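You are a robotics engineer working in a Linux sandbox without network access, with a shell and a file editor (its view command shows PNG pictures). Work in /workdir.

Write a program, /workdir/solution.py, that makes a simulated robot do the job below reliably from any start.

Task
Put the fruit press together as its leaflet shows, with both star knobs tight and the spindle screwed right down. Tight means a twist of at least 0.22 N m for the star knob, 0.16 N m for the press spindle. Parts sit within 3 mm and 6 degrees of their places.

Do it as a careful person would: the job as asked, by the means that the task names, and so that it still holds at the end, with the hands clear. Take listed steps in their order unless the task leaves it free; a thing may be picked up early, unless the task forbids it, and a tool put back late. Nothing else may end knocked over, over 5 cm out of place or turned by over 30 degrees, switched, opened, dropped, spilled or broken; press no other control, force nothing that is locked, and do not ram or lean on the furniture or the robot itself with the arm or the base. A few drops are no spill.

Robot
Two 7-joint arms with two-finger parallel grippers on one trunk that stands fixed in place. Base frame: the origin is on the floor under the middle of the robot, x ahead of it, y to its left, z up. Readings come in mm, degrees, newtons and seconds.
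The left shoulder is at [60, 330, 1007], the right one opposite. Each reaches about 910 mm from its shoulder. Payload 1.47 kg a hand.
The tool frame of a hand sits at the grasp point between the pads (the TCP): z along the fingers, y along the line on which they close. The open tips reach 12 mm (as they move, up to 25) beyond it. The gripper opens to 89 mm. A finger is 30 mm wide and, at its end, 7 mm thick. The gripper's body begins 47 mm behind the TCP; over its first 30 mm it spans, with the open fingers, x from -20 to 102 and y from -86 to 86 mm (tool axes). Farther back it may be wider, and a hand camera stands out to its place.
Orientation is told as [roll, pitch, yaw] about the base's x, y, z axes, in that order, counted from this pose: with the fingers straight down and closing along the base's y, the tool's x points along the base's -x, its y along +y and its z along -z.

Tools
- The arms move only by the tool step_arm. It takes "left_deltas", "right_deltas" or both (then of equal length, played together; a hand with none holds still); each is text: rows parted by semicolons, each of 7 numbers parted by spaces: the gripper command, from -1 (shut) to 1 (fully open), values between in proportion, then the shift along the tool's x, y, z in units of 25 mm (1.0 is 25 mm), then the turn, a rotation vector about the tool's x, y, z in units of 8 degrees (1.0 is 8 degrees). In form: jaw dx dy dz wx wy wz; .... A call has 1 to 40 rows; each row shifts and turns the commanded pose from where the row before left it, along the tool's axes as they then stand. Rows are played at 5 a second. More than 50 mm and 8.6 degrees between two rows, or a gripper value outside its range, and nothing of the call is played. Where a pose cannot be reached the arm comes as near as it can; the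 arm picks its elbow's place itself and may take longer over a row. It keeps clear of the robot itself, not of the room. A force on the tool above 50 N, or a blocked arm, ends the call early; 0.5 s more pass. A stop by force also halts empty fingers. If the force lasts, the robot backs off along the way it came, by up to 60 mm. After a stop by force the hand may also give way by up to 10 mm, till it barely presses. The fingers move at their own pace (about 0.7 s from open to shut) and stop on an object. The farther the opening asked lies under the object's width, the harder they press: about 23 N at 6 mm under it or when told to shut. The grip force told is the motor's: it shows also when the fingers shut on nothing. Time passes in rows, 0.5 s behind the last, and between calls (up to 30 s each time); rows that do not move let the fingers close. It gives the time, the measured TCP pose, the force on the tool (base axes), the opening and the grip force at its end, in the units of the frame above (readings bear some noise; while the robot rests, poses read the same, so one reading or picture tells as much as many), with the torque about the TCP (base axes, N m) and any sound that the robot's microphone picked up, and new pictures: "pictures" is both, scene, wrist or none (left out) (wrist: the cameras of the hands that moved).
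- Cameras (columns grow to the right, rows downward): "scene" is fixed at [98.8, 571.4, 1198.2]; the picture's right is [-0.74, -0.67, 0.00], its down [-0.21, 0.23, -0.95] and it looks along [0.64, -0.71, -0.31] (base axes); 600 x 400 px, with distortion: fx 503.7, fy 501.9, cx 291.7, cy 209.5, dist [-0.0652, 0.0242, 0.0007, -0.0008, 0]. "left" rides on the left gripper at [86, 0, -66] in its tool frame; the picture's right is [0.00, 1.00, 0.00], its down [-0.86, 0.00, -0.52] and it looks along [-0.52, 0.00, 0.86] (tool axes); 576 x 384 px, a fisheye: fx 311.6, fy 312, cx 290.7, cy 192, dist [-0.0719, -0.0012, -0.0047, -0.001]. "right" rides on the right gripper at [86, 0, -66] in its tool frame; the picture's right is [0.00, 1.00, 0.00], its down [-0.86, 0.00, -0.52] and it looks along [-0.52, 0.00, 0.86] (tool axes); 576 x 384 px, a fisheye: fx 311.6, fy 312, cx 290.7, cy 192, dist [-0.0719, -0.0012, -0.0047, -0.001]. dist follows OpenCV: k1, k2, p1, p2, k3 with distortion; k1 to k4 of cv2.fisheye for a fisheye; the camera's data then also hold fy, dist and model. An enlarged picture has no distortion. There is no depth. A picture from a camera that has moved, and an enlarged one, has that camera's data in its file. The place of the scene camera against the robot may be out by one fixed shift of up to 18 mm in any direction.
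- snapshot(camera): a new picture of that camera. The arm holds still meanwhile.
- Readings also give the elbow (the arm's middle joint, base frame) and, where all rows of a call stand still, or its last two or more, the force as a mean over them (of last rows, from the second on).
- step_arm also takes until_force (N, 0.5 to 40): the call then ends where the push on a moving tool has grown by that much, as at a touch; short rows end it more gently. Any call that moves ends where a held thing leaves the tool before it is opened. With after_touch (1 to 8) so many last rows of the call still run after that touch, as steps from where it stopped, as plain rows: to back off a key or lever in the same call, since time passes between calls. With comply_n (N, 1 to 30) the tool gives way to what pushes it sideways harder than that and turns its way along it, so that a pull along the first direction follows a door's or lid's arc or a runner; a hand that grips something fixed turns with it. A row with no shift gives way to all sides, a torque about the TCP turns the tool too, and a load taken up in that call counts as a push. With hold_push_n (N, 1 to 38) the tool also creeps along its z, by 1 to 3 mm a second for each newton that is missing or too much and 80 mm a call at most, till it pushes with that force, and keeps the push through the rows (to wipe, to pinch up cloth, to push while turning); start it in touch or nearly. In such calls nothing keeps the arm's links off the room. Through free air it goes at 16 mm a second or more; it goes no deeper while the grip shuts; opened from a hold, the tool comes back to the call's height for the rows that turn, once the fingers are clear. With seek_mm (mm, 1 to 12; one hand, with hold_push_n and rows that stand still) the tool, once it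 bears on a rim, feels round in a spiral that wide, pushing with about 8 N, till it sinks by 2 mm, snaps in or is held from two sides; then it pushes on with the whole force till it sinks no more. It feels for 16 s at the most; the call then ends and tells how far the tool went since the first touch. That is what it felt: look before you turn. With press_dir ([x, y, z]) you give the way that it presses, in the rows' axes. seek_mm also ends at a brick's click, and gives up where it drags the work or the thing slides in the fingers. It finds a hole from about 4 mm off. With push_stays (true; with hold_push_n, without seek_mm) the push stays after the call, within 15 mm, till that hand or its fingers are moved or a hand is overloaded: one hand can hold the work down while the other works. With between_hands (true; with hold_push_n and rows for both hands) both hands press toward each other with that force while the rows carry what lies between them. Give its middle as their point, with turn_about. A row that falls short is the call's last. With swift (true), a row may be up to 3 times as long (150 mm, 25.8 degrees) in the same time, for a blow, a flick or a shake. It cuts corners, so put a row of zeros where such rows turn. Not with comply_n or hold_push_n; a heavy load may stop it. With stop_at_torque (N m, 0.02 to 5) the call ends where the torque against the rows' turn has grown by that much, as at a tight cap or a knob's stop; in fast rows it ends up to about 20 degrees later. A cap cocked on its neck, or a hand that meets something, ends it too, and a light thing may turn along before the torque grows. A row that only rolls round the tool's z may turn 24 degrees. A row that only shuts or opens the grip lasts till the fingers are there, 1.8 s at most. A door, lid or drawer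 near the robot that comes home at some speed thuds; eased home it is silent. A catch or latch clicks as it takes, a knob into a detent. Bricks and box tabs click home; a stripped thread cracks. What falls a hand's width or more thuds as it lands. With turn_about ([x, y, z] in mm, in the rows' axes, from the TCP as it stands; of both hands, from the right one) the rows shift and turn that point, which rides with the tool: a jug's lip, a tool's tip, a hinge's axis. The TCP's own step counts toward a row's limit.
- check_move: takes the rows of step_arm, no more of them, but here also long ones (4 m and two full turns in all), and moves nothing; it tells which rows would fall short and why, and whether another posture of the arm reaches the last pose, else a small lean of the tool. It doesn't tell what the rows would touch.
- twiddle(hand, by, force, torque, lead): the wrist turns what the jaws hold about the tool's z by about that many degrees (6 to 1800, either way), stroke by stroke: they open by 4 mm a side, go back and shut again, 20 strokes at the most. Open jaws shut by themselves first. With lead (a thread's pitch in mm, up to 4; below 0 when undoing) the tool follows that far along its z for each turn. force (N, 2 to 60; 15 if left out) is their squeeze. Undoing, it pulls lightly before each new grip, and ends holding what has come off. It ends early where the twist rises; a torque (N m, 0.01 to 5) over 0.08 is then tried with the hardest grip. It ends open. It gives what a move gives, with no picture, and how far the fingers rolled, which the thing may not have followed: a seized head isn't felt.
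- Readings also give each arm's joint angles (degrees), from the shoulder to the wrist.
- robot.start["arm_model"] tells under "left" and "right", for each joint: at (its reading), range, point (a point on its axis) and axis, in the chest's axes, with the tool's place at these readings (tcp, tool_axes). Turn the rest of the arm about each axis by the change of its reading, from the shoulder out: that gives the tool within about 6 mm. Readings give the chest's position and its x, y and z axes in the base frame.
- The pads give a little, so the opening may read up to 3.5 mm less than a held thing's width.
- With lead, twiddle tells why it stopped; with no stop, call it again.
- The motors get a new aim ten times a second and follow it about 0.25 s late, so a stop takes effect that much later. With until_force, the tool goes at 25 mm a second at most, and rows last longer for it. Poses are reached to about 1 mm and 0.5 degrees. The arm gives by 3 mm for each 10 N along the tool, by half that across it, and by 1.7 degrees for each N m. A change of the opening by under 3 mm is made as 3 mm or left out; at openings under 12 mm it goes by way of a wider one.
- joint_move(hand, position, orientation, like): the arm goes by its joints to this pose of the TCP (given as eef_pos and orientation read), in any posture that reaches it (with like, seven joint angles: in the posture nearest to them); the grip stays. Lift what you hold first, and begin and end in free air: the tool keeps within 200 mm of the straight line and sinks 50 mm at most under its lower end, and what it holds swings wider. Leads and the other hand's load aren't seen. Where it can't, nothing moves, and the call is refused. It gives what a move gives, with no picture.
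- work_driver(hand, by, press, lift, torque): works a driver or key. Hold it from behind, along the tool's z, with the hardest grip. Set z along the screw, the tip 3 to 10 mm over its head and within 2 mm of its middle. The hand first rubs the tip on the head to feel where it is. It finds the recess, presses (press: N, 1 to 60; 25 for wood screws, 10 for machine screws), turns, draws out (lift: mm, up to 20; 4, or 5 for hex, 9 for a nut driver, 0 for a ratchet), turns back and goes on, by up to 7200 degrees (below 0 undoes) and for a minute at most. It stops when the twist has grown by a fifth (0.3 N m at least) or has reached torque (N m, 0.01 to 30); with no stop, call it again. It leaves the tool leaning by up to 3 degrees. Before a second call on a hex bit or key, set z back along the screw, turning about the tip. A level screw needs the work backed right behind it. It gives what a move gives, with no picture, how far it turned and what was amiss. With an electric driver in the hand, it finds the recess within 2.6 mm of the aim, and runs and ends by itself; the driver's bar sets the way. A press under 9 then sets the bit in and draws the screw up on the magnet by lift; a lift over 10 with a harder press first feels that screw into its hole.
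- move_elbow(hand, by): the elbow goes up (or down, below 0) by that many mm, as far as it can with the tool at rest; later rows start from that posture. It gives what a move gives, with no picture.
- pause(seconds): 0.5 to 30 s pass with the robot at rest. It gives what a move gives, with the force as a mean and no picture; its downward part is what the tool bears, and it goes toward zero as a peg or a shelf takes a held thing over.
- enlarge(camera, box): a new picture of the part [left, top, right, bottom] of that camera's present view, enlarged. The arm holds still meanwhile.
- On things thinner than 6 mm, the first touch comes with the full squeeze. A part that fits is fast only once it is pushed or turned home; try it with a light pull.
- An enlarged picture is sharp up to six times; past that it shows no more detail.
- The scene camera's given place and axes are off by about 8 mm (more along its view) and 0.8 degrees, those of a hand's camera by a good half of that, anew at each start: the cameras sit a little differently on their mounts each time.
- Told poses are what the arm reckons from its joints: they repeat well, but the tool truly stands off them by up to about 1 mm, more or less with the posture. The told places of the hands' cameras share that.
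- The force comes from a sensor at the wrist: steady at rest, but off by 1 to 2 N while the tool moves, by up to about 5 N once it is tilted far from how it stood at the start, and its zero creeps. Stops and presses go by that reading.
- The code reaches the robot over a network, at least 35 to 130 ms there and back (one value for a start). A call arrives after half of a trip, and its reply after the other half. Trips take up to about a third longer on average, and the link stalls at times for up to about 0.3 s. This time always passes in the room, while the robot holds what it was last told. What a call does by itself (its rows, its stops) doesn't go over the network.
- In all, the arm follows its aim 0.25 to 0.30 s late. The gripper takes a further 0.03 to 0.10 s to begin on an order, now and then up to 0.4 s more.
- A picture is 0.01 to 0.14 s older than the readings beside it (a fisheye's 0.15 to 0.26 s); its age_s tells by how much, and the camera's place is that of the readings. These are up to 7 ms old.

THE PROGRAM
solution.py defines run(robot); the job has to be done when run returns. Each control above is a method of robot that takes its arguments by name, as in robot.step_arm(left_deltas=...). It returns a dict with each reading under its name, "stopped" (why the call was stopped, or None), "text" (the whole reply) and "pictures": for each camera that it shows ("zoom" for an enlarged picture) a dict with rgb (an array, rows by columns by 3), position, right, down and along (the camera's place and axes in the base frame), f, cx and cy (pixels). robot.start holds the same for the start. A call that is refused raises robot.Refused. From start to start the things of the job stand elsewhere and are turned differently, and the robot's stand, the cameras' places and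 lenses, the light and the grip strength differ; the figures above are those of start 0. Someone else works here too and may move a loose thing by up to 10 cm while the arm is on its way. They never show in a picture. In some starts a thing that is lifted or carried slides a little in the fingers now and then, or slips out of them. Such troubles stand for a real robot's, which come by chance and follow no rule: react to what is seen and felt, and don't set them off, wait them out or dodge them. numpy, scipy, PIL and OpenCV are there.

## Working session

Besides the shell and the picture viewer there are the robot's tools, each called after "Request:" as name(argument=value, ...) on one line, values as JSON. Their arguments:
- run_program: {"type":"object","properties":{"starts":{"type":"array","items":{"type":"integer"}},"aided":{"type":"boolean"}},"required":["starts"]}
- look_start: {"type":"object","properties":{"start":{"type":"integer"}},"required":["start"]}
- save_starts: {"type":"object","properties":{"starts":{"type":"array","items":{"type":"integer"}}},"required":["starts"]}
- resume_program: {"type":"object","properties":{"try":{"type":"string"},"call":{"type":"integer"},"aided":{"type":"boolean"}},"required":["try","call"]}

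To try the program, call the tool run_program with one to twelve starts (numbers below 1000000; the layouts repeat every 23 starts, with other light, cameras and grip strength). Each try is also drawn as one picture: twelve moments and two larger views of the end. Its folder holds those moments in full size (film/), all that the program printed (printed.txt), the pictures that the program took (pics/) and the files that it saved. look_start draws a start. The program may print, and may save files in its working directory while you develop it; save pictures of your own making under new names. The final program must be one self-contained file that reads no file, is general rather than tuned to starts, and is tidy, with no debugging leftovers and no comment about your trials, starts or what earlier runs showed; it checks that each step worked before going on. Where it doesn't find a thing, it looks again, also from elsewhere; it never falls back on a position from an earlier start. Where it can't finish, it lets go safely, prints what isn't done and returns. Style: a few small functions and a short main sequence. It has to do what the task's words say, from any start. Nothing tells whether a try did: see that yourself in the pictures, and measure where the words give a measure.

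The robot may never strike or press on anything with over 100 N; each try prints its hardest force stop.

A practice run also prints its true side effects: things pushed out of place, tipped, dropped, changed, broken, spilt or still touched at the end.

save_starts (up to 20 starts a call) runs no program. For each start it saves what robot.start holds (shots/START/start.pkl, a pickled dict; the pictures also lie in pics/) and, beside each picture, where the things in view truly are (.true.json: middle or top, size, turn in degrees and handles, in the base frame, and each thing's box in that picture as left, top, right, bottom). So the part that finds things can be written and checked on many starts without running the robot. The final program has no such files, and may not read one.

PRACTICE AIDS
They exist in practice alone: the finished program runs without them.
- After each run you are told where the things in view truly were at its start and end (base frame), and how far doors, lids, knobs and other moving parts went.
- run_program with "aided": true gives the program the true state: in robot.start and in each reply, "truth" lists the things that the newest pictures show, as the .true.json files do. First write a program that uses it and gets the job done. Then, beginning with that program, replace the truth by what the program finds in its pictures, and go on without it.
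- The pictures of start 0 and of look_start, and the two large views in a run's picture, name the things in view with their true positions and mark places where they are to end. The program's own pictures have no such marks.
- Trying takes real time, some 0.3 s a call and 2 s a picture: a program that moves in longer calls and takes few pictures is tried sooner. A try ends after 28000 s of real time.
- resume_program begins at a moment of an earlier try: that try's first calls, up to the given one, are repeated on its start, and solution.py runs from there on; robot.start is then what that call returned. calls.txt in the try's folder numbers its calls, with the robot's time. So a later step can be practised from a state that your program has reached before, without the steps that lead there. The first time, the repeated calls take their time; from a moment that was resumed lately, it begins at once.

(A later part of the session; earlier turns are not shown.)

```bash
cd /workdir; ls; wc -l src/*.py; cat ed.py build.py; cat smoke.py
```

```text
ba.py
ba_base.py
ba_f.py
ba_knob.py
ba_parts.py
base0.py
base1.py
build.py
cal1.py
cal2.py
cal3.py
cfg.py
core.py
data.py
dev.py
ed.py
hooks
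lg.sh
mont.py
pics
runs
rv.py
shots
smoke.py
solution.py
src
st.py
start0
t1.py
t10.py
t11.py
t12.py
t13.py
t14.py
t15.py
t16.py
t17.py
t18.py
t19.py
t2.py
t20.py
t21.py
t22.py
t23.py
t24.py
t25.py
t3.py
t4.py
t5.py
t6.py
t7.py
t8.py
t9.py
t_fit.py
tmp
  357 src/1_geometry.py
  136 src/2_arm.py
  225 src/3_vision.py
  265 src/4_plan.py
  179 src/5_find.py
  238 src/6_handle.py
   67 src/7_main.py
 1467 total
def sub(p,*pairs):
    p='/workdir/'+p; s=open(p).read()
    for a,b in pairs:
        assert s.count(a)==1,(p,a,s.count(a)); s=s.replace(a,b)
    open(p,'w').write(s)
import sys,glob
src=''.join(open(f).read() for f in sorted(glob.glob('/workdir/src/*.py')))
open('/workdir/core.py','w').write(src)
for h in sys.argv[1:]:
    src+='\n\n'+open(f'/workdir/hooks/{h}.py').read()
open('/workdir/solution.py','w').write(src)
"""control-flow test of solution.py on a kinematic fake robot: python smoke.py START [slip chance]"""
import sys,os,pickle,runpy,numpy as np,json,glob,re
s=int(sys.argv[1]); slip=float(sys.argv[2]) if len(sys.argv)>2 else 0
os.makedirs('/workdir/tmp/smoke',exist_ok=True); os.chdir('/workdir/tmp/smoke')
ns={'__name__':'sol'}; exec(compile(open('/workdir/solution.py').read(),'solution.py','exec'),ns); N=type('N',(),ns)
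W=pickle.load(open('/workdir/tmp/worlds.pkl','rb'))[s]; rng=np.random.default_rng(0)
SH=dict(base=N.BASE,rack=N.RACK,leaflet=N.LEAFLET,hoop=N.HOOP,plate=N.PLATE,beam=N.BEAM,sleeve=N.SLEEVE,knob=N.KNOB,spindle=N.SPINDLE,stand=N.STAND,stave=N.STAVE)
world=[N.Thing(SH[k.rstrip('0123456789')],p) for k,p in W.items()]
start=pickle.load(open(f'/workdir/shots/{s}/start.pkl','rb')); start['truth']=json.load(open(f'/workdir/shots/{s}/pics/000_scene.true.json'))['things']
B=[]; init=N.Bench.__init__
def binit(b,r): init(b,r); B.append(b)
N.Bench.__init__=binit
class Robot:
    class Refused(Exception): pass
    def __init__(r):
        r.start=start; r.s={k:v for k,v in start.items() if k not in('pictures',)}; r.n=0; r.T={}; r.tw=0; r.turn=0
        for side in('left','right'): r.setp(side,r.s[side+'_eef_pos'],r.s[side+'_orientation'])
    def setp(r,side,p,o):
        T=N.shift(*p); T[:3,:3]=N.Rotation.from_euler('xyz',o,degrees=True).as_matrix(); r.T[side]=T@N.DOWNWARD
    def reply(r,stopped=None,dt=.5):
        r.n+=1; r.s['time']+=dt
        for side,T in r.T.items():
            r.s[side+'_eef_pos']=T[:3,3].tolist(); r.s[side+'_orientation']=N.Rotation.from_matrix((T@np.linalg.inv(N.DOWNWARD))[:3,:3]).as_euler('xyz',degrees=True).tolist()
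        return dict(r.s,stopped=stopped,text='')
    def joint_move(r,hand,position,orientation,like=None): r.setp(hand,position,orientation); return r.reply()
    def pause(r,seconds):
        r.tw+=.07
        for side in r.T: r.s[side+'_wrist_torque']=[0,0,r.tw]
        return r.reply()
    def enlarge(r,camera,box):
        assert all(isinstance(v,int) for v in box)
        return dict(pictures=dict(zoom=dict(rgb=rng.integers(100,140,(96,96,3),dtype=np.uint8),f=100.,cx=48.,cy=48.)),truth=[dict(name=t.shape.name,centre=t.middle.tolist(),tilt=float(N.angle_between(t.pose[:3,2],N.UP)),yaw=0,foot_top_z=[740,750]) for t in world])
    def step_arm(r,**k):
        side=[x for x in k if x.endswith('deltas')][0][:-7]; rows=np.array([[float(v) for v in row.split()] for row in k[side+'_deltas'].split(';')]); arm=[a for a in B[-1].arms if a.side==side][0]
        assert len(rows)<=40 and np.abs(rows[:,0]).max()<=1; m=3 if k.get('swift') else 1
        for row in rows:
            assert np.linalg.norm(row[1:4])*25<=50*m and np.linalg.norm(row[4:])*8<=8.6*m,row
            r.T[side]=r.T[side]@N.nudge(row[1:]*(25,25,25,8,8,8))
        want=(rows[-1,0]+1)*44.45; w=r.s[side+'_width']; stopped=None
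        if want>.1: r.s[side+'_width']=want
        elif len(rows)==1 and not rows[0,1:].any() and w>0 and not arm.load: r.s[side+'_width']=GRIP[0].width
        elif len(rows)>1 and not arm.load and 'stop_at_torque' not in k: r.s[side+'_width']=0
        if arm.load and len(rows)>6 and len(k)==1 and rng.random()<slip: r.s[side+'_width']=0; stopped='the held thing left the tool'
        r.s[side+'_wrist_force']=[0,0,-5 if len(rows)==1 and len(k)==1 and 1<np.linalg.norm(rows[0,1:4])*25<2.1 else 0]
        if 'stop_at_torque' in k or ('until_force' in k and len(rows)>30 and w==0):
            r.turn+=1; stopped='torque' if r.turn%4==0 else None
        return r.reply(stopped,.5+.2*len(rows))
GRIP=[None]; take=ns['take']
def tk(bench,leg): GRIP[0]=leg.grip; return take(bench,leg)
ns['take']=tk
def fit(views,thing,spans,others=(),frame=None): return N.Match(thing.pose,.9 if thing.pose[2,3]<945 or frame is not None else .1,1,np.eye(6))
ns['_fit' if '_fit' in ns else 'fit']=fit
def find(bench,views,shape,*a,**k):
    if a and a[0] is not None or k:
        for _ in range(999):
            t=N.Thing(shape,N.shift(rng.uniform(520,750),rng.uniform(-500,400),740)@N.turn('z',rng.uniform(0,360))@N.RESTS[shape][min(1,len(N.RESTS[shape])-1)])
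            if bench.gap(N.raised(t.pose,20),shape.boxes,0,None,40)>19: world.append(t); return t
    c=[t for t in world if t.shape.name==shape.name and not any(o.shape is t.shape and np.allclose(o.pose,t.pose) for o in bench.things)]
    return N.Thing(shape,c[0].pose) if c else None
ns['find']=find; ns['calibrate']=lambda *a:None
R=Robot(); ns['run'](R); print('smoke end: calls',R.n,'robot time %.0f'%R.s['time'])
```

```bash
cd /workdir; cat src/1_geometry.py src/2_arm.py
```

```text
"""Puts the fruit press together in the order of its leaflet.

Lengths are in mm and angles in degrees; a pose is a 4 x 4 matrix. Every part is a set of convex
solids that serves both to find it in the hand cameras' pictures and to keep the hands clear of it.
"""
import itertools
from collections import namedtuple
from functools import lru_cache

import cv2
import numpy as np
from scipy.optimize import least_squares
from scipy.spatial import ConvexHull, KDTree
from scipy.spatial.transform import Rotation

inv, norm = np.linalg.inv, np.linalg.norm
UP = np.array([0.0, 0.0, 1.0])
TABLE = (470, -740), (1030, 580)


class Trouble(Exception):
    """A step did not work out."""


class FellShort(Trouble):
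    """An arm did not reach its aim."""


# ---------------------------------------------------------------- poses

def cos(degrees):
    return np.cos(np.radians(degrees))


def shift(x=0.0, y=0.0, z=0.0):
    pose = np.eye(4)
    pose[:3, 3] = x, y, z
    return pose


def turn(axis, degrees):
    pose, i, j = np.eye(4), *{"x": (1, 2), "y": (2, 0), "z": (0, 1)}[axis]
    c, s = np.cos(np.radians(degrees)), np.sin(np.radians(degrees))
    pose[[i, i, j, j], [i, j, i, j]] = c, -s, s, c
    return pose


def nudge(step):
    """The pose for a shift and a rotation vector."""
    pose = shift(*step[:3])
    pose[:3, :3] = Rotation.from_rotvec(step[3:], degrees=True).as_matrix()
    return pose


def step_between(a, b):
    """The shift and rotation vector that lead from pose a to pose b, in a's axes."""
    pose = inv(a) @ b
    return np.r_[pose[:3, 3], Rotation.from_matrix(pose[:3, :3]).as_rotvec(degrees=True)]


def moved(pose, points):
    return np.asarray(points, float) @ pose[:3, :3].T + pose[:3, 3]


def raised(pose, height):
    return shift(z=height) @ pose


def swung(pose, centre, degrees):
    """The pose turned about the upright line through centre."""
    return shift(*centre) @ turn("z", degrees) @ shift(*-np.asarray(centre)) @ pose


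def bearing(vector):
    return np.degrees(np.arctan2(vector[1], vector[0]))


def wrapped(angle, period=360):
    return (angle + period / 2) % period - period / 2


def pointing(heading, lean):
    """Tool axes that lean from straight down toward heading, with the camera on the upper side."""
    return turn("z", heading) @ turn("y", -lean) @ turn("x", 180)


def heading_of(tool):
    return bearing(tool[:3, 1]) + 90


def angle_between(a, b):
    """Between unit vectors."""
    return np.degrees(np.arccos(np.clip((a * b).sum(axis=-1), -1, 1)))


def square_to(axis, vector):
    """The unit vector along the part of vector that is square to the unit vector axis."""
    part = vector - (vector * axis).sum(axis=-1, keepdims=True) * axis
    return part / (norm(part, axis=-1, keepdims=True) + 1e-9)


def is_upright(pose):
    """On either end."""
    return abs(pose[2, 2]) > 0.97


def overturned(height):
    """The pose that puts a thing of this height on its head."""
    return shift(z=height) @ turn("x", 180)


# ---------------------------------------------------------------- shapes

class Solid:
    """A convex body. Its outline is sought in pictures if seen; it hides and blocks if hard."""

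    def __init__(self, corners, seen=True, hard=True):
        hull = ConvexHull(corners)
        self.corners, self.seen, self.hard = hull.points, seen, hard
        self.planes = np.unique(hull.equations.round(4), axis=0)
        self.faces = hull.points[hull.simplices]

    def surface(self, spacing):
        """Points strewn over the faces."""
        points = []
        for a, b, c in self.faces:
            u, v = np.meshgrid(*(np.linspace(0, 1, int(length / spacing) + 2)
                                 for length in (max(norm(b - a), norm(c - a)), norm(c - b))))
            u, v = u.reshape(-1, 1), v.reshape(-1, 1)
            points.append(a + u * (b - a) + u * v * (c - b))
        points = np.vstack(points)
        return points[np.unique((points / (0.6 * spacing)).round(), axis=0, return_index=True)[1]]

    def hides(self, points, eye):
        """Which of the points lie behind or in this body, seen from eye."""
        rays = eye - points
        rays /= norm(rays, axis=1, keepdims=True)
        depth = -(points @ self.planes[:, :3].T + self.planes[:, 3] + 0.15)
        rate = rays @ self.planes[:, :3].T + 1e-9
        enter = np.where(rate < 0, depth / rate, 0).max(axis=1)
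        leave = np.where(rate > 0, depth / rate, np.inf).min(axis=1)
        return leave > np.maximum(enter, 0)


def slab(x, y, z0, z1):
    return np.array(list(itertools.product((-x, x), (-y, y), (z0, z1))), float)


def circle(radius, z, count=12):
    angles = np.linspace(0, 2 * np.pi, count, endpoint=False)
    return np.column_stack([radius * np.cos(angles), radius * np.sin(angles), np.full(count, z)])


def lathe(*profile, x=0, y=0):
    """The corners of an upright round body, from (radius, height) pairs."""
    return np.vstack([circle(radius, z, 48 if radius > 30 else 24) for radius, z in profile]) + (x, y, 0)


def rod(radius, z0, z1, x=0, y=0):
    return lathe((radius, z0), (radius, z1), x=x, y=y)


def disc(radius, z, x=0, y=0):
    """A circle that shows on a face."""
    return Solid(rod(radius, z, z + 0.02, x, y), hard=False)


def ring(inner, outer, z0, z1):
    sector = [(r * np.cos(a), r * np.sin(a), z) for r in (inner, outer) for a in (-0.131, 0.131) for z in (z0, z1)]
    return [Solid(moved(turn("z", a), sector), seen=False) for a in range(0, 360, 15)]


def grid(xs, ys, zs):
    return np.array(list(itertools.product(xs, ys, zs)), float)


class Shape:
    """A kind of thing, upright with its foot at the origin.

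    It is the same after a turn by period, and on its head if both ends are alike. Marks are (colour, points) pairs
    by which it is told from afar; body is the one that serves instead when it has tipped over.
    """

    def __init__(self, name, period, solids, marks=(), body=None, spacing=4, ends_alike=False):
        self.name, self.period, self.solids, self.marks, self.body = name, period, solids, marks, body
        hard = [solid for solid in solids if solid.hard]
        self.points = np.vstack([solid.surface(spacing) for solid in hard])
        self.boxes = np.array([(solid.corners.min(axis=0), solid.corners.max(axis=0)) for solid in hard])
        self.middle = (self.points.min(axis=0) + self.points.max(axis=0)) / 2
        self.radius = norm(self.points - self.middle, axis=1).max()
        self.spins = [turn("z", angle) for angle in range(0, 360, period)]
        self.spins += [overturned(2 * self.middle[2]) @ spin for spin in self.spins if ends_alike]

    def lying(self, axes):
        """The pose in which it lies, so turned, on the level zero with its middle over the origin."""
        pose = axes @ shift(*-self.middle)
        return raised(pose, -moved(pose, self.points)[:, 2].min())


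class Thing:
    def __init__(self, shape, pose):
        self.shape, self.pose = shape, pose
        self.fitted = self.astray = self.in_doubt = False

    @property
    def middle(self):
        return moved(self.pose, self.shape.middle)

    def hides(self, points, eye):
        points, eye = moved(inv(self.pose), points), moved(inv(self.pose), eye)
        return np.any([solid.hides(points, eye) for solid in self.shape.solids if solid.hard], axis=0)


# Heights on the press count from the table.
ROD_Y, ROD_TOP, POST_TOP, BEAM_FOOT, BEAM_TOP, NUT_TOP = 118, 192, 100, 160, 182, 188
SOCKET_RADIUS, SOCKET_FLOOR, SOCKET_TOP, HOOP_FOOT = 60, 27, 46, 113

BASE = Shape("base", 180, [
    Solid(slab(99.6, 154.7, 1.4, 20.2)), Solid(lathe((90.5, 20.5), (91.3, 39.7)), hard=False), disc(86.7, 39.7),
    *ring(87.2, 90.8, 20, 39.4), *ring(52, 70, 20, SOCKET_TOP), Solid(rod(87, 20, SOCKET_FLOOR), seen=False),
    Solid(slab(14, 5, 20, 34) - (104, 0, 0), seen=False),
    *(disc(3.8, 22, x, y) for x in (-82, 82) for y in (-138, 138)),
    *(Solid(rod(radius, z0, z1, y=y)) for y in (-ROD_Y, ROD_Y)
      for radius, z0, z1 in ((16.7, 20.4, 28.5), (10.8, 29, POST_TOP), (3.8, POST_TOP, ROD_TOP - 1.5)))],
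    [("red", np.vstack([circle(30, 25), circle(80, 30)])),
     ("wood", grid((-85, -45, 45, 85), (-140, -105, 105, 140), [20]))], spacing=7)
STAVE = Shape("stave", 180, [Solid(np.vstack([slab(11.9, 5, 3, 97), slab(10.8, 3.9, 0, 100)]))],
              [("pale wood", grid((-7, 7), [0], (10, 30, 50, 70, 90))),
               ("table", grid((-25, 25), (-5, 5), (10, 50, 90)))],
              ("pale wood", grid([0], [0], range(5, 96, 9))), spacing=3, ends_alike=True)
SLOTS = [shift(x, y, 6) for x in range(-95, 96, 38) for y in (-36, 36)]
RACK = Shape("stave rack", 180, [
    Solid(slab(119.2, 47.3, 0, 5)), *(Solid(slab(119, 11, 5, 22) + (0, y, 0), seen=False) for y in (-36, 36))], spacing=7)
FULL_RACK = Shape("stave rack", 180, RACK.solids + [Solid(moved(slot, STAVE.solids[0].corners)) for slot in SLOTS],
                  [("slate", grid(range(-100, 101, 40), (-12, 12), [6])),
                   ("pale wood", np.array([moved(slot, (0, 0, 95)) for slot in SLOTS]))], spacing=20)
HOOP = Shape("hoop", 15, [Solid(rod(70.9, 0, 18), hard=False), disc(56.1, 17), *ring(56.7, 70.4, 0, 16.5)],
             [("red", circle(63, 15)), ("table", circle(35, 0))])
PLATE = Shape("pressing plate", 15, [
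    Solid(rod(52.9, 0.5, 15.3)), Solid(lathe((15.6, 15.6), (15.6, 81), (13.5, 83.5))), disc(13.2, 84.5)],
    [("wood", circle(45, 12)), ("steel", circle(7, 85, 4)), ("table", circle(70, 0))])
SLEEVE = Shape("sleeve", 15, [Solid(rod(11, 0, 60)), disc(11, 60), disc(4.5, 59.9), disc(11, 0), disc(4.5, 0.08)],
               [("steel", circle(8.3, 60, 8)), ("black", grid([0], [0], [57])), ("table", circle(26, 0))],
               ("steel", grid([0], [0], range(5, 56, 5))), ends_alike=True)
BEAM = Shape("crossbeam", 180, [
    Solid(slab(139.6, 17.8, 0.5, 22)), Solid(rod(14, 22.3, 28)), disc(7.5, 28), disc(4.4, 22, -ROD_Y), disc(4.4, 22, ROD_Y)],
    [("wood", grid((-132, -95, -50, 50, 95, 132), (-10, 10), [20])), ("brass", circle(11, 27, 8))],
    ("wood", grid(range(-132, 133, 33), [0], [11])))
LOBE = [(r * cos(a + 90), r * cos(a)) for a in range(-36, 37, 6) for r in (0, 16 + 1.83 * cos(5 * a))]
KNOB = Shape("star knob", 72, [Solid(lathe((11, 0), (13.9, 10), (13.9, 23.3), (12.2, 25.8)), seen=False)] + [
    Solid(moved(turn("z", a), [(scale * x, scale * y, z) for x, y in LOBE for scale, z in profile]), not hard, hard)
    for a in range(0, 360, 72)
    for profile, hard in ((((1, 11.5), (1, 22.8), (0.89, 25.2)), False), (((0.98, 11), (0.98, 23), (0.87, 25.6)), True))],
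    [("black", circle(10, 20, 8)), ("table", circle(32, 0))])
PILOT, HUB_FOOT, BAR_HEIGHT = 36, 52, 72
SPINDLE = Shape("spindle", 180, [
    Solid(lathe((2.6, 0), (4.6, 2), (4.6, PILOT))), Solid(rod(7, PILOT - 0.5, HUB_FOOT), seen=False),
    Solid(lathe((11.8, HUB_FOOT), (13.8, HUB_FOOT + 2), (13.8, 80), (11.8, 82))),
    *(Solid(moved(shift(z=BAR_HEIGHT) @ turn("y", a), rod(3.9, 13, 46))) for a in (-90, 90))],
    [("red", grid((-7, 7), [0], (68, 78))),
     ("steel", np.vstack([grid((-40, -32, -24, 24, 32, 40), [0], [BAR_HEIGHT]), grid([0], [0], (10, 25))]))], spacing=3)
STAND = Shape("spindle stand", 180, [Solid(slab(19.9, 17.8, 0.3, 40)), disc(7.7, 40), Solid(slab(31.8, 17.8, 0, 3.7))],
              [("pale wood", grid((-14, 14), (-12, 0, 12), [38])), ("table", grid((-42, 0, 42), (-32, 32), [0]))])
LEAFLET = Shape("leaflet", 360, [Solid(moved(turn("y", 38), slab(1, 210, 2, 297)))],
                [("paper", moved(turn("y", 38), grid([0], range(-200, 201, 50), [8]))),
                 ("paper", moved(turn("y", 38), grid([0], (-203, 203), (10, 40, 70, 100)))),
                 ("table", np.vstack([grid([-12], range(-200, 201, 100), [0]), grid((0, 20), (-250, 250), [0])]))], spacing=10)

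# The ways in which a part can rest on the table, with its length along y.
UPRIGHT, ON_HEAD, ON_FACE, ACROSS = np.eye(4), turn("x", 180), turn("x", 90), turn("z", 90)
RESTS = {shape: [shape.lying(axes) for axes in ways] for shape, ways in {
    STAVE: (UPRIGHT, ON_FACE, ON_FACE @ ACROSS), HOOP: (UPRIGHT, ON_HEAD), PLATE: (UPRIGHT, turn("x", 119)),
    SLEEVE: (UPRIGHT, ON_FACE), BEAM: (ACROSS, ACROSS @ ON_FACE, ACROSS @ ON_HEAD), KNOB: (UPRIGHT, ON_HEAD, ON_FACE),
    SPINDLE: (ON_FACE,)}.items()}


# ---------------------------------------------------------------- the hand

def finger_reach(opening):
    """How far the fingertips stand beyond the TCP."""
    return np.sqrt(55 ** 2 - (opening / 2 - 9) ** 2) - 30


@lru_cache(None)
def hand_boxes(opening):
    """The fingers, their links, the gripper's body and the camera as (low, high) corners in tool axes."""
    y, z = opening / 2, finger_reach(opening)
    finger = [((-16, y, z - 50), (16, y + 7, z)), ((-9, y, z - 50), (9, y + 14, z - 12)),
              ((-15, y, -50), (15, y + 18, z - 39)), ((-8, y, z - 78), (8, y + 33, z - 50)),
              ((-7, 40, -88), (7, 53 + 0.73 * y, z - 62))]
    other = [((x0, -y1, z0), (x1, -y0, z1)) for (x0, y0, z0), (x1, y1, z1) in finger]
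    body = [((-23, -50, -75), (23, 50, -47)), ((-29, -50, -110), (29, 50, -75)), ((-38, -48, -200), (38, 48, -110)),
            ((-56, -15, -121), (0, 15, -84)), ((70, -15, -102), (108, 15, -64)), ((0, -8, -132), (85, 8, -90))]
    return np.array(finger + other + body, float)


@lru_cache(None)
def hand_shape(opening):
    """What the hand hides from its own camera."""
    boxes = hand_boxes(opening)[:11]
    return Shape("hand", 360, [Solid(list(itertools.product(*box.T)), seen=False) for box in boxes], spacing=50)


# The shut fingertips' face toward the camera.
TIPS = Shape("fingertips", 360, [Solid(slab(0.01, 6.1, 9, 23.4) + (15, 0, 0))])

# The open hand comes to a grip, and leaves it, along the fingers for the length lead, and else straight down.
Grip = namedtuple("Grip", "pose width opening cost lead")
# Grips that cost so much hold a thing askew; they serve only to get it to a free place.
ROUGH = 20


def grip_at(top, heading, lean, forward, depth, width, opening, cost=0.0, lead=0):
    """A grip whose fingers reach so far forward of the point top and so deep under it, in the thing's axes."""
    tip = shift(forward - 15 * abs(cos(lean)), 0, 15 * cos(90 - lean) - depth)
    pose = shift(*top) @ turn("z", heading) @ tip @ pointing(0, lean) @ shift(z=-finger_reach(width))
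    return Grip(pose, width, opening, cost + abs(lean - 28) / 15, lead)


def all_round(top, heading, forward, depth, width, leans=(35, 45, 55, 67, 79, 90), frames=(UPRIGHT,), play=10, cost=5):
    """Grips by which a thing can be taken lying and be turned over, with the camera on either side."""
    return [Grip(frame @ grip_at(top, heading, lean, forward, depth, width, 0).pose @ turn("z", roll), width, width + play, cost, 20)
            for lean in leans for roll in (0, 180) for frame in frames]


GRIPS = {
    STAVE: [grip_at((0, 0, 100), 0, lean, forward, depth, 10, 17, (22 - depth) / 5 + (forward - 13) / 9)
            for lean in (10, 20, 30, 40) for forward in (13, 18, 22) for depth in (22, 16, 11)]
    + [grip_at((0, 0, 100), 90, lean, 30 * cos(lean) - 3, 11.3, 24, 29, 3) for lean in (15, 25, 35, 45)]
    + [grip for heading, forward, width, play, cost in (
        (90, 2.5, 24, 10, 5), (0, 8, 10, 10, 5), (90, 1.5, 24, 5, 9), (83, 0, 24, 7, ROUGH), (97, 0, 24, 7, ROUGH),
        (73, 7, 24, 10, ROUGH), (107, 7, 24, 10, ROUGH)) for depth in (32, 48, 65, 82, 98, 112)
       for grip in all_round((0, 0, 100), heading, forward, depth, width, play=play, cost=cost)],
    HOOP: [grip_at((0, side * 62.7, 18), 0, lean, 30 * cos(lean) + 0.4 * (lean - 45), 13, 16.5, 32)
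           for side in (-1, 1) for lean in (25, 35, 45, 52, 60)]
    + [grip for side in (-1, 1)
       for grip in all_round((0, side * 62.7, 18), 0, 21, 13, 16.5, (35, 45, 55), (UPRIGHT, overturned(18)))],
    PLATE: [grip_at((0, 0, 85), 0, lean, 15, depth, 32, 48, (30 - depth) / 8)
            for lean in (10, 20, 30, 40, 50, 60) for depth in (30, 22)]
    + all_round((0, 0, 85), 0, 11, 32, 32, (60, 70, 80, 90)),
    SLEEVE: [grip_at((0, 0, 60), 0, lean, 14, depth, 22, opening, (38 - opening) / 10 + (28 - depth) / 8)
             for lean in (0, 10, 20, 30, 40, 50) for depth, opening in ((28, 38), (18, 30))]
    + all_round((0, 0, 60), 0, 8, 32, 22) + all_round((0, 0, 60), 0, 8, 58, 22),
    BEAM: [grip_at((x, 0, 22), 0, lean, 15, 18, 36, opening, abs(x) / 30 + (52 - opening) / 10)
           for x in (-30, 0, 30) for lean in (10, 20, 30, 40) for opening in (52, 44)]
    + [grip for x in (-110, -45, 45, 110) for grip in all_round((x, 0, 22), 0, 15, 18, 36, (20, 40, 55), (UPRIGHT, overturned(22)))
       + all_round((x, 0, 18), 0, 15, 28, 22, (20, 40, 55), (shift(z=11) @ ON_FACE,))],
    KNOB: [grip_at((0, 0, 26), heading, lean, 15, depth, 33, opening, (46 - opening) / 6)
           for heading in (0, 180) for lean in (0, 10, 20, 30, 40) for depth, opening in ((21, 46), (11 + lean / 5, 40))]
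    + [grip for heading in (90, 270)
       for grip in all_round((0, 0, 26), heading, 12, 23, 33, (15, 35, 55, 75), (UPRIGHT, overturned(26)))],
    SPINDLE: [grip_at((0, 0, 82), 0, lean, 14, 28, 28, 42) for lean in (10, 20, 30, 40, 50, 60)]
    + all_round((0, 0, 82), 90, 7, 47.5, 28, (55, 62, 70, 80, 90, 105, 120))
    + all_round((0, 0, 0), 90, 7, -2, 9, (80, 100))
    + [grip for x in (-34, 34) for heading in (0, 180)
       for grip in all_round((x, 0, 0), heading, 15, 9, 8, (0, 20), (shift(z=BAR_HEIGHT) @ ON_FACE,))],
}


# ---------------------------------------------------------------- driving an arm

CAMERA = shift(86, 0, -66) @ turn("y", -31.2) @ turn("z", 90)
DOWNWARD = turn("y", 180)
POSTURE = [0, 0, 0, 110, 0, 60, 0]


def line(start, end, stride=40, swing=8.4):
    """Poses in even steps from start (left out) to end."""
    step = step_between(start, end)
    count = int(max(norm(step[:3]) / stride, norm(step[3:]) / swing)) + 1
    return [start @ nudge(step * (i + 1) / count) for i in range(count)]


def arc(pose, axis, start, end, swing):
    """The pose turned about the upright line through axis, in even steps from the angle start (left out) to end."""
    return [swung(pose, axis, angle) for angle in np.linspace(start, end, int(abs(end - start) / swing) + 2)[1:]]


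class Arm:
    """One arm: its readings, its camera, the opening asked of its fingers and what it holds."""

    def __init__(self, robot, side):
        self.robot, self.side = robot, side
        self.shoulder = np.add(robot.start["chest position"], robot.start["arm_model"][side]["point"][0])
        self.lens = robot.start["pictures"][side]
        self.mount, self.table_tones = np.eye(4), None
        self.load = self.grip = None
        self.read(robot.start)
        self.opening, self.aim = self.width, self.pose

    def read(self, reply):
        self.pose = shift(*reply[self.side + "_eef_pos"])
        self.pose[:3, :3] = Rotation.from_euler("xyz", reply[self.side + "_orientation"], degrees=True).as_matrix()
        self.pose = self.pose @ DOWNWARD
        self.width, self.joints = reply[self.side + "_width"], np.array(reply[self.side + "_joint angles"])
        self.force = np.array(reply[self.side + "_wrist_force"])
        self.torque = np.array(reply[self.side + "_wrist_torque"])
        if self.load:
            self.load.pose = self.pose @ inv(self.grip)

    def is_contorted(self):
        """Whether the joints have drifted far from the posture with the elbow up."""
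        return (np.abs(self.joints - POSTURE) > (80, 90, 115, 180, 150, 95, 170)).any()

    def wrist(self, tools):
        """Where the middle of the wrist lies from the shoulder at these tool poses, and the way from it to the hand."""
        back = tools[..., :3, 3] - 246.8 * tools[..., :3, 2] - self.shoulder
        outward = square_to(tools[..., :3, 2], back)
        return back - 76 * outward, outward

    def strain(self, tools, slack=0):
        """How awkward these tool poses are: stretched, cramped, with the wrist straight or rolled. Infinite beyond reach."""
        wrist, outward = self.wrist(tools)
        length = norm(wrist, axis=-1, keepdims=True)
        along, fingers = wrist / length, tools[..., :3, 2]
        droop = 12.8 + np.degrees(np.arccos(np.clip((34716 + length ** 2) / (702.4 * length), -1, 1)))
        forearm = along * cos(droop) - square_to(along, UP) * cos(90 - droop)
        under = angle_between(square_to(forearm, fingers), square_to(forearm, -UP)) < 125
        bend, roll = angle_between(forearm, fingers) * np.where(under, 1, -1), angle_between(outward, tools[..., :3, 0])
        spare = 648.8 - length[..., 0]
        strain = (np.maximum(45 - spare, 0) + np.maximum(spare - 260, 0) / 3 + np.maximum(30 - bend, 0)) / 15 + (roll / 90) ** 2
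        return np.where((spare > 6 - slack) & (roll < 168 + slack) & (fingers[..., 2] < 0.1), strain, np.inf)

    def play(self, poses, strained=False, **options):
        """Passes through the poses; returns why the arm stopped, or None.

        The steps count from the measured pose or, where the arm may be strained against something, from its last aim.
        """
        jaw = np.clip(self.opening / 44.45 - 1, -1, 1)
        for first in range(0, len(poses), 36):
            start = self.aim if strained else self.pose
            lead_in = [] if options.get("swift") else line(start, poses[first], 48, 8.5)[:-1]
            batch = [start, *lead_in, *poses[first:first + 36]]
            rows = [np.r_[jaw, step_between(a, b) / (25, 25, 25, 8, 8, 8)] for a, b in zip(batch, batch[1:])]
            text = ";".join(" ".join(f"{value:.5f}" for value in row) for row in rows)
            reply = self.robot.step_arm(**{self.side + "_deltas": text}, **options)
            self.read(reply)
            self.aim = self.pose if reply["stopped"] else batch[-1]
            if self.load and (self.width < 4 or "left the tool" in (reply["stopped"] or "")):
                lost, self.load = self.load, None
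                lost.in_doubt = True
                raise Trouble(f"the {lost.shape.name} slipped out of the fingers")
            if reply["stopped"]:
                return reply["stopped"]
        return None

    def check_at(self, goal):
        if norm(self.pose[:3, 3] - goal[:3, 3]) > 8:
            raise FellShort(f"the {self.side} arm fell short")

    def travel(self, poses, **options):
        """Moves through free air."""
        stopped = self.play(poses + poses[-1:], **options)
        self.aim = self.pose
        if stopped:
            raise Trouble(f"the {self.side} arm was stopped: {stopped}")
        self.check_at(poses[-1])

    def feel(self, goals, force, stride=8):
        """Goes through the goals until the push has grown by force; true if it touched."""
        if self.play([pose for a, b in zip([self.pose] + goals, goals) for pose in line(a, b, stride)], until_force=force):
            return True
        self.check_at(goals[-1])
        return False

    def set_opening(self, opening):
        self.opening = opening
        self.play([self.aim], strained=True)

    def twist(self, axis):
        """The torque on the resting hand about the upright line through axis, in N m."""
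        self.read(self.robot.pause(seconds=0.6))
        return (self.torque + np.cross(self.pose[:3, 3] - axis, self.force) / 1000)[2]

    def swing_to(self, goal):
        """Goes to goal by the joints, into the posture with the elbow up."""
        angles = Rotation.from_matrix((goal @ inv(DOWNWARD))[:3, :3]).as_euler("xyz", degrees=True)
        try:
            self.read(self.robot.joint_move(hand=self.side, position=goal[:3, 3].tolist(), orientation=angles.tolist(), like=POSTURE))
        except self.robot.Refused as refusal:
            print("The posture stays as it is:", refusal)
        self.aim = self.pose

    def picture(self, point, radius):
        """An enlarged picture of all within radius of point."""
        x, y, z = moved(inv(self.pose @ CAMERA @ self.mount), point)
        angle = np.arctan2(np.hypot(x, y), z)
        scale = self.lens["f"] * angle * (1 + self.lens["dist"][0] * angle ** 2) / max(np.hypot(x, y), 1e-6)
        size = np.array(self.lens["rgb"].shape[1::-1])
        half = np.clip(self.lens["f"] * np.arctan(max(radius, 64) / norm((x, y, z))), 48, size[1] / 2)
        centre = np.clip((self.lens["cx"] + scale * x, self.lens["cy"] + scale * y), half, size - half)
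        reply = self.robot.enlarge(camera=self.side, box=[int(v) for v in (*centre - half, *centre + half)])
        return View(reply["pictures"]["zoom"], self)
```

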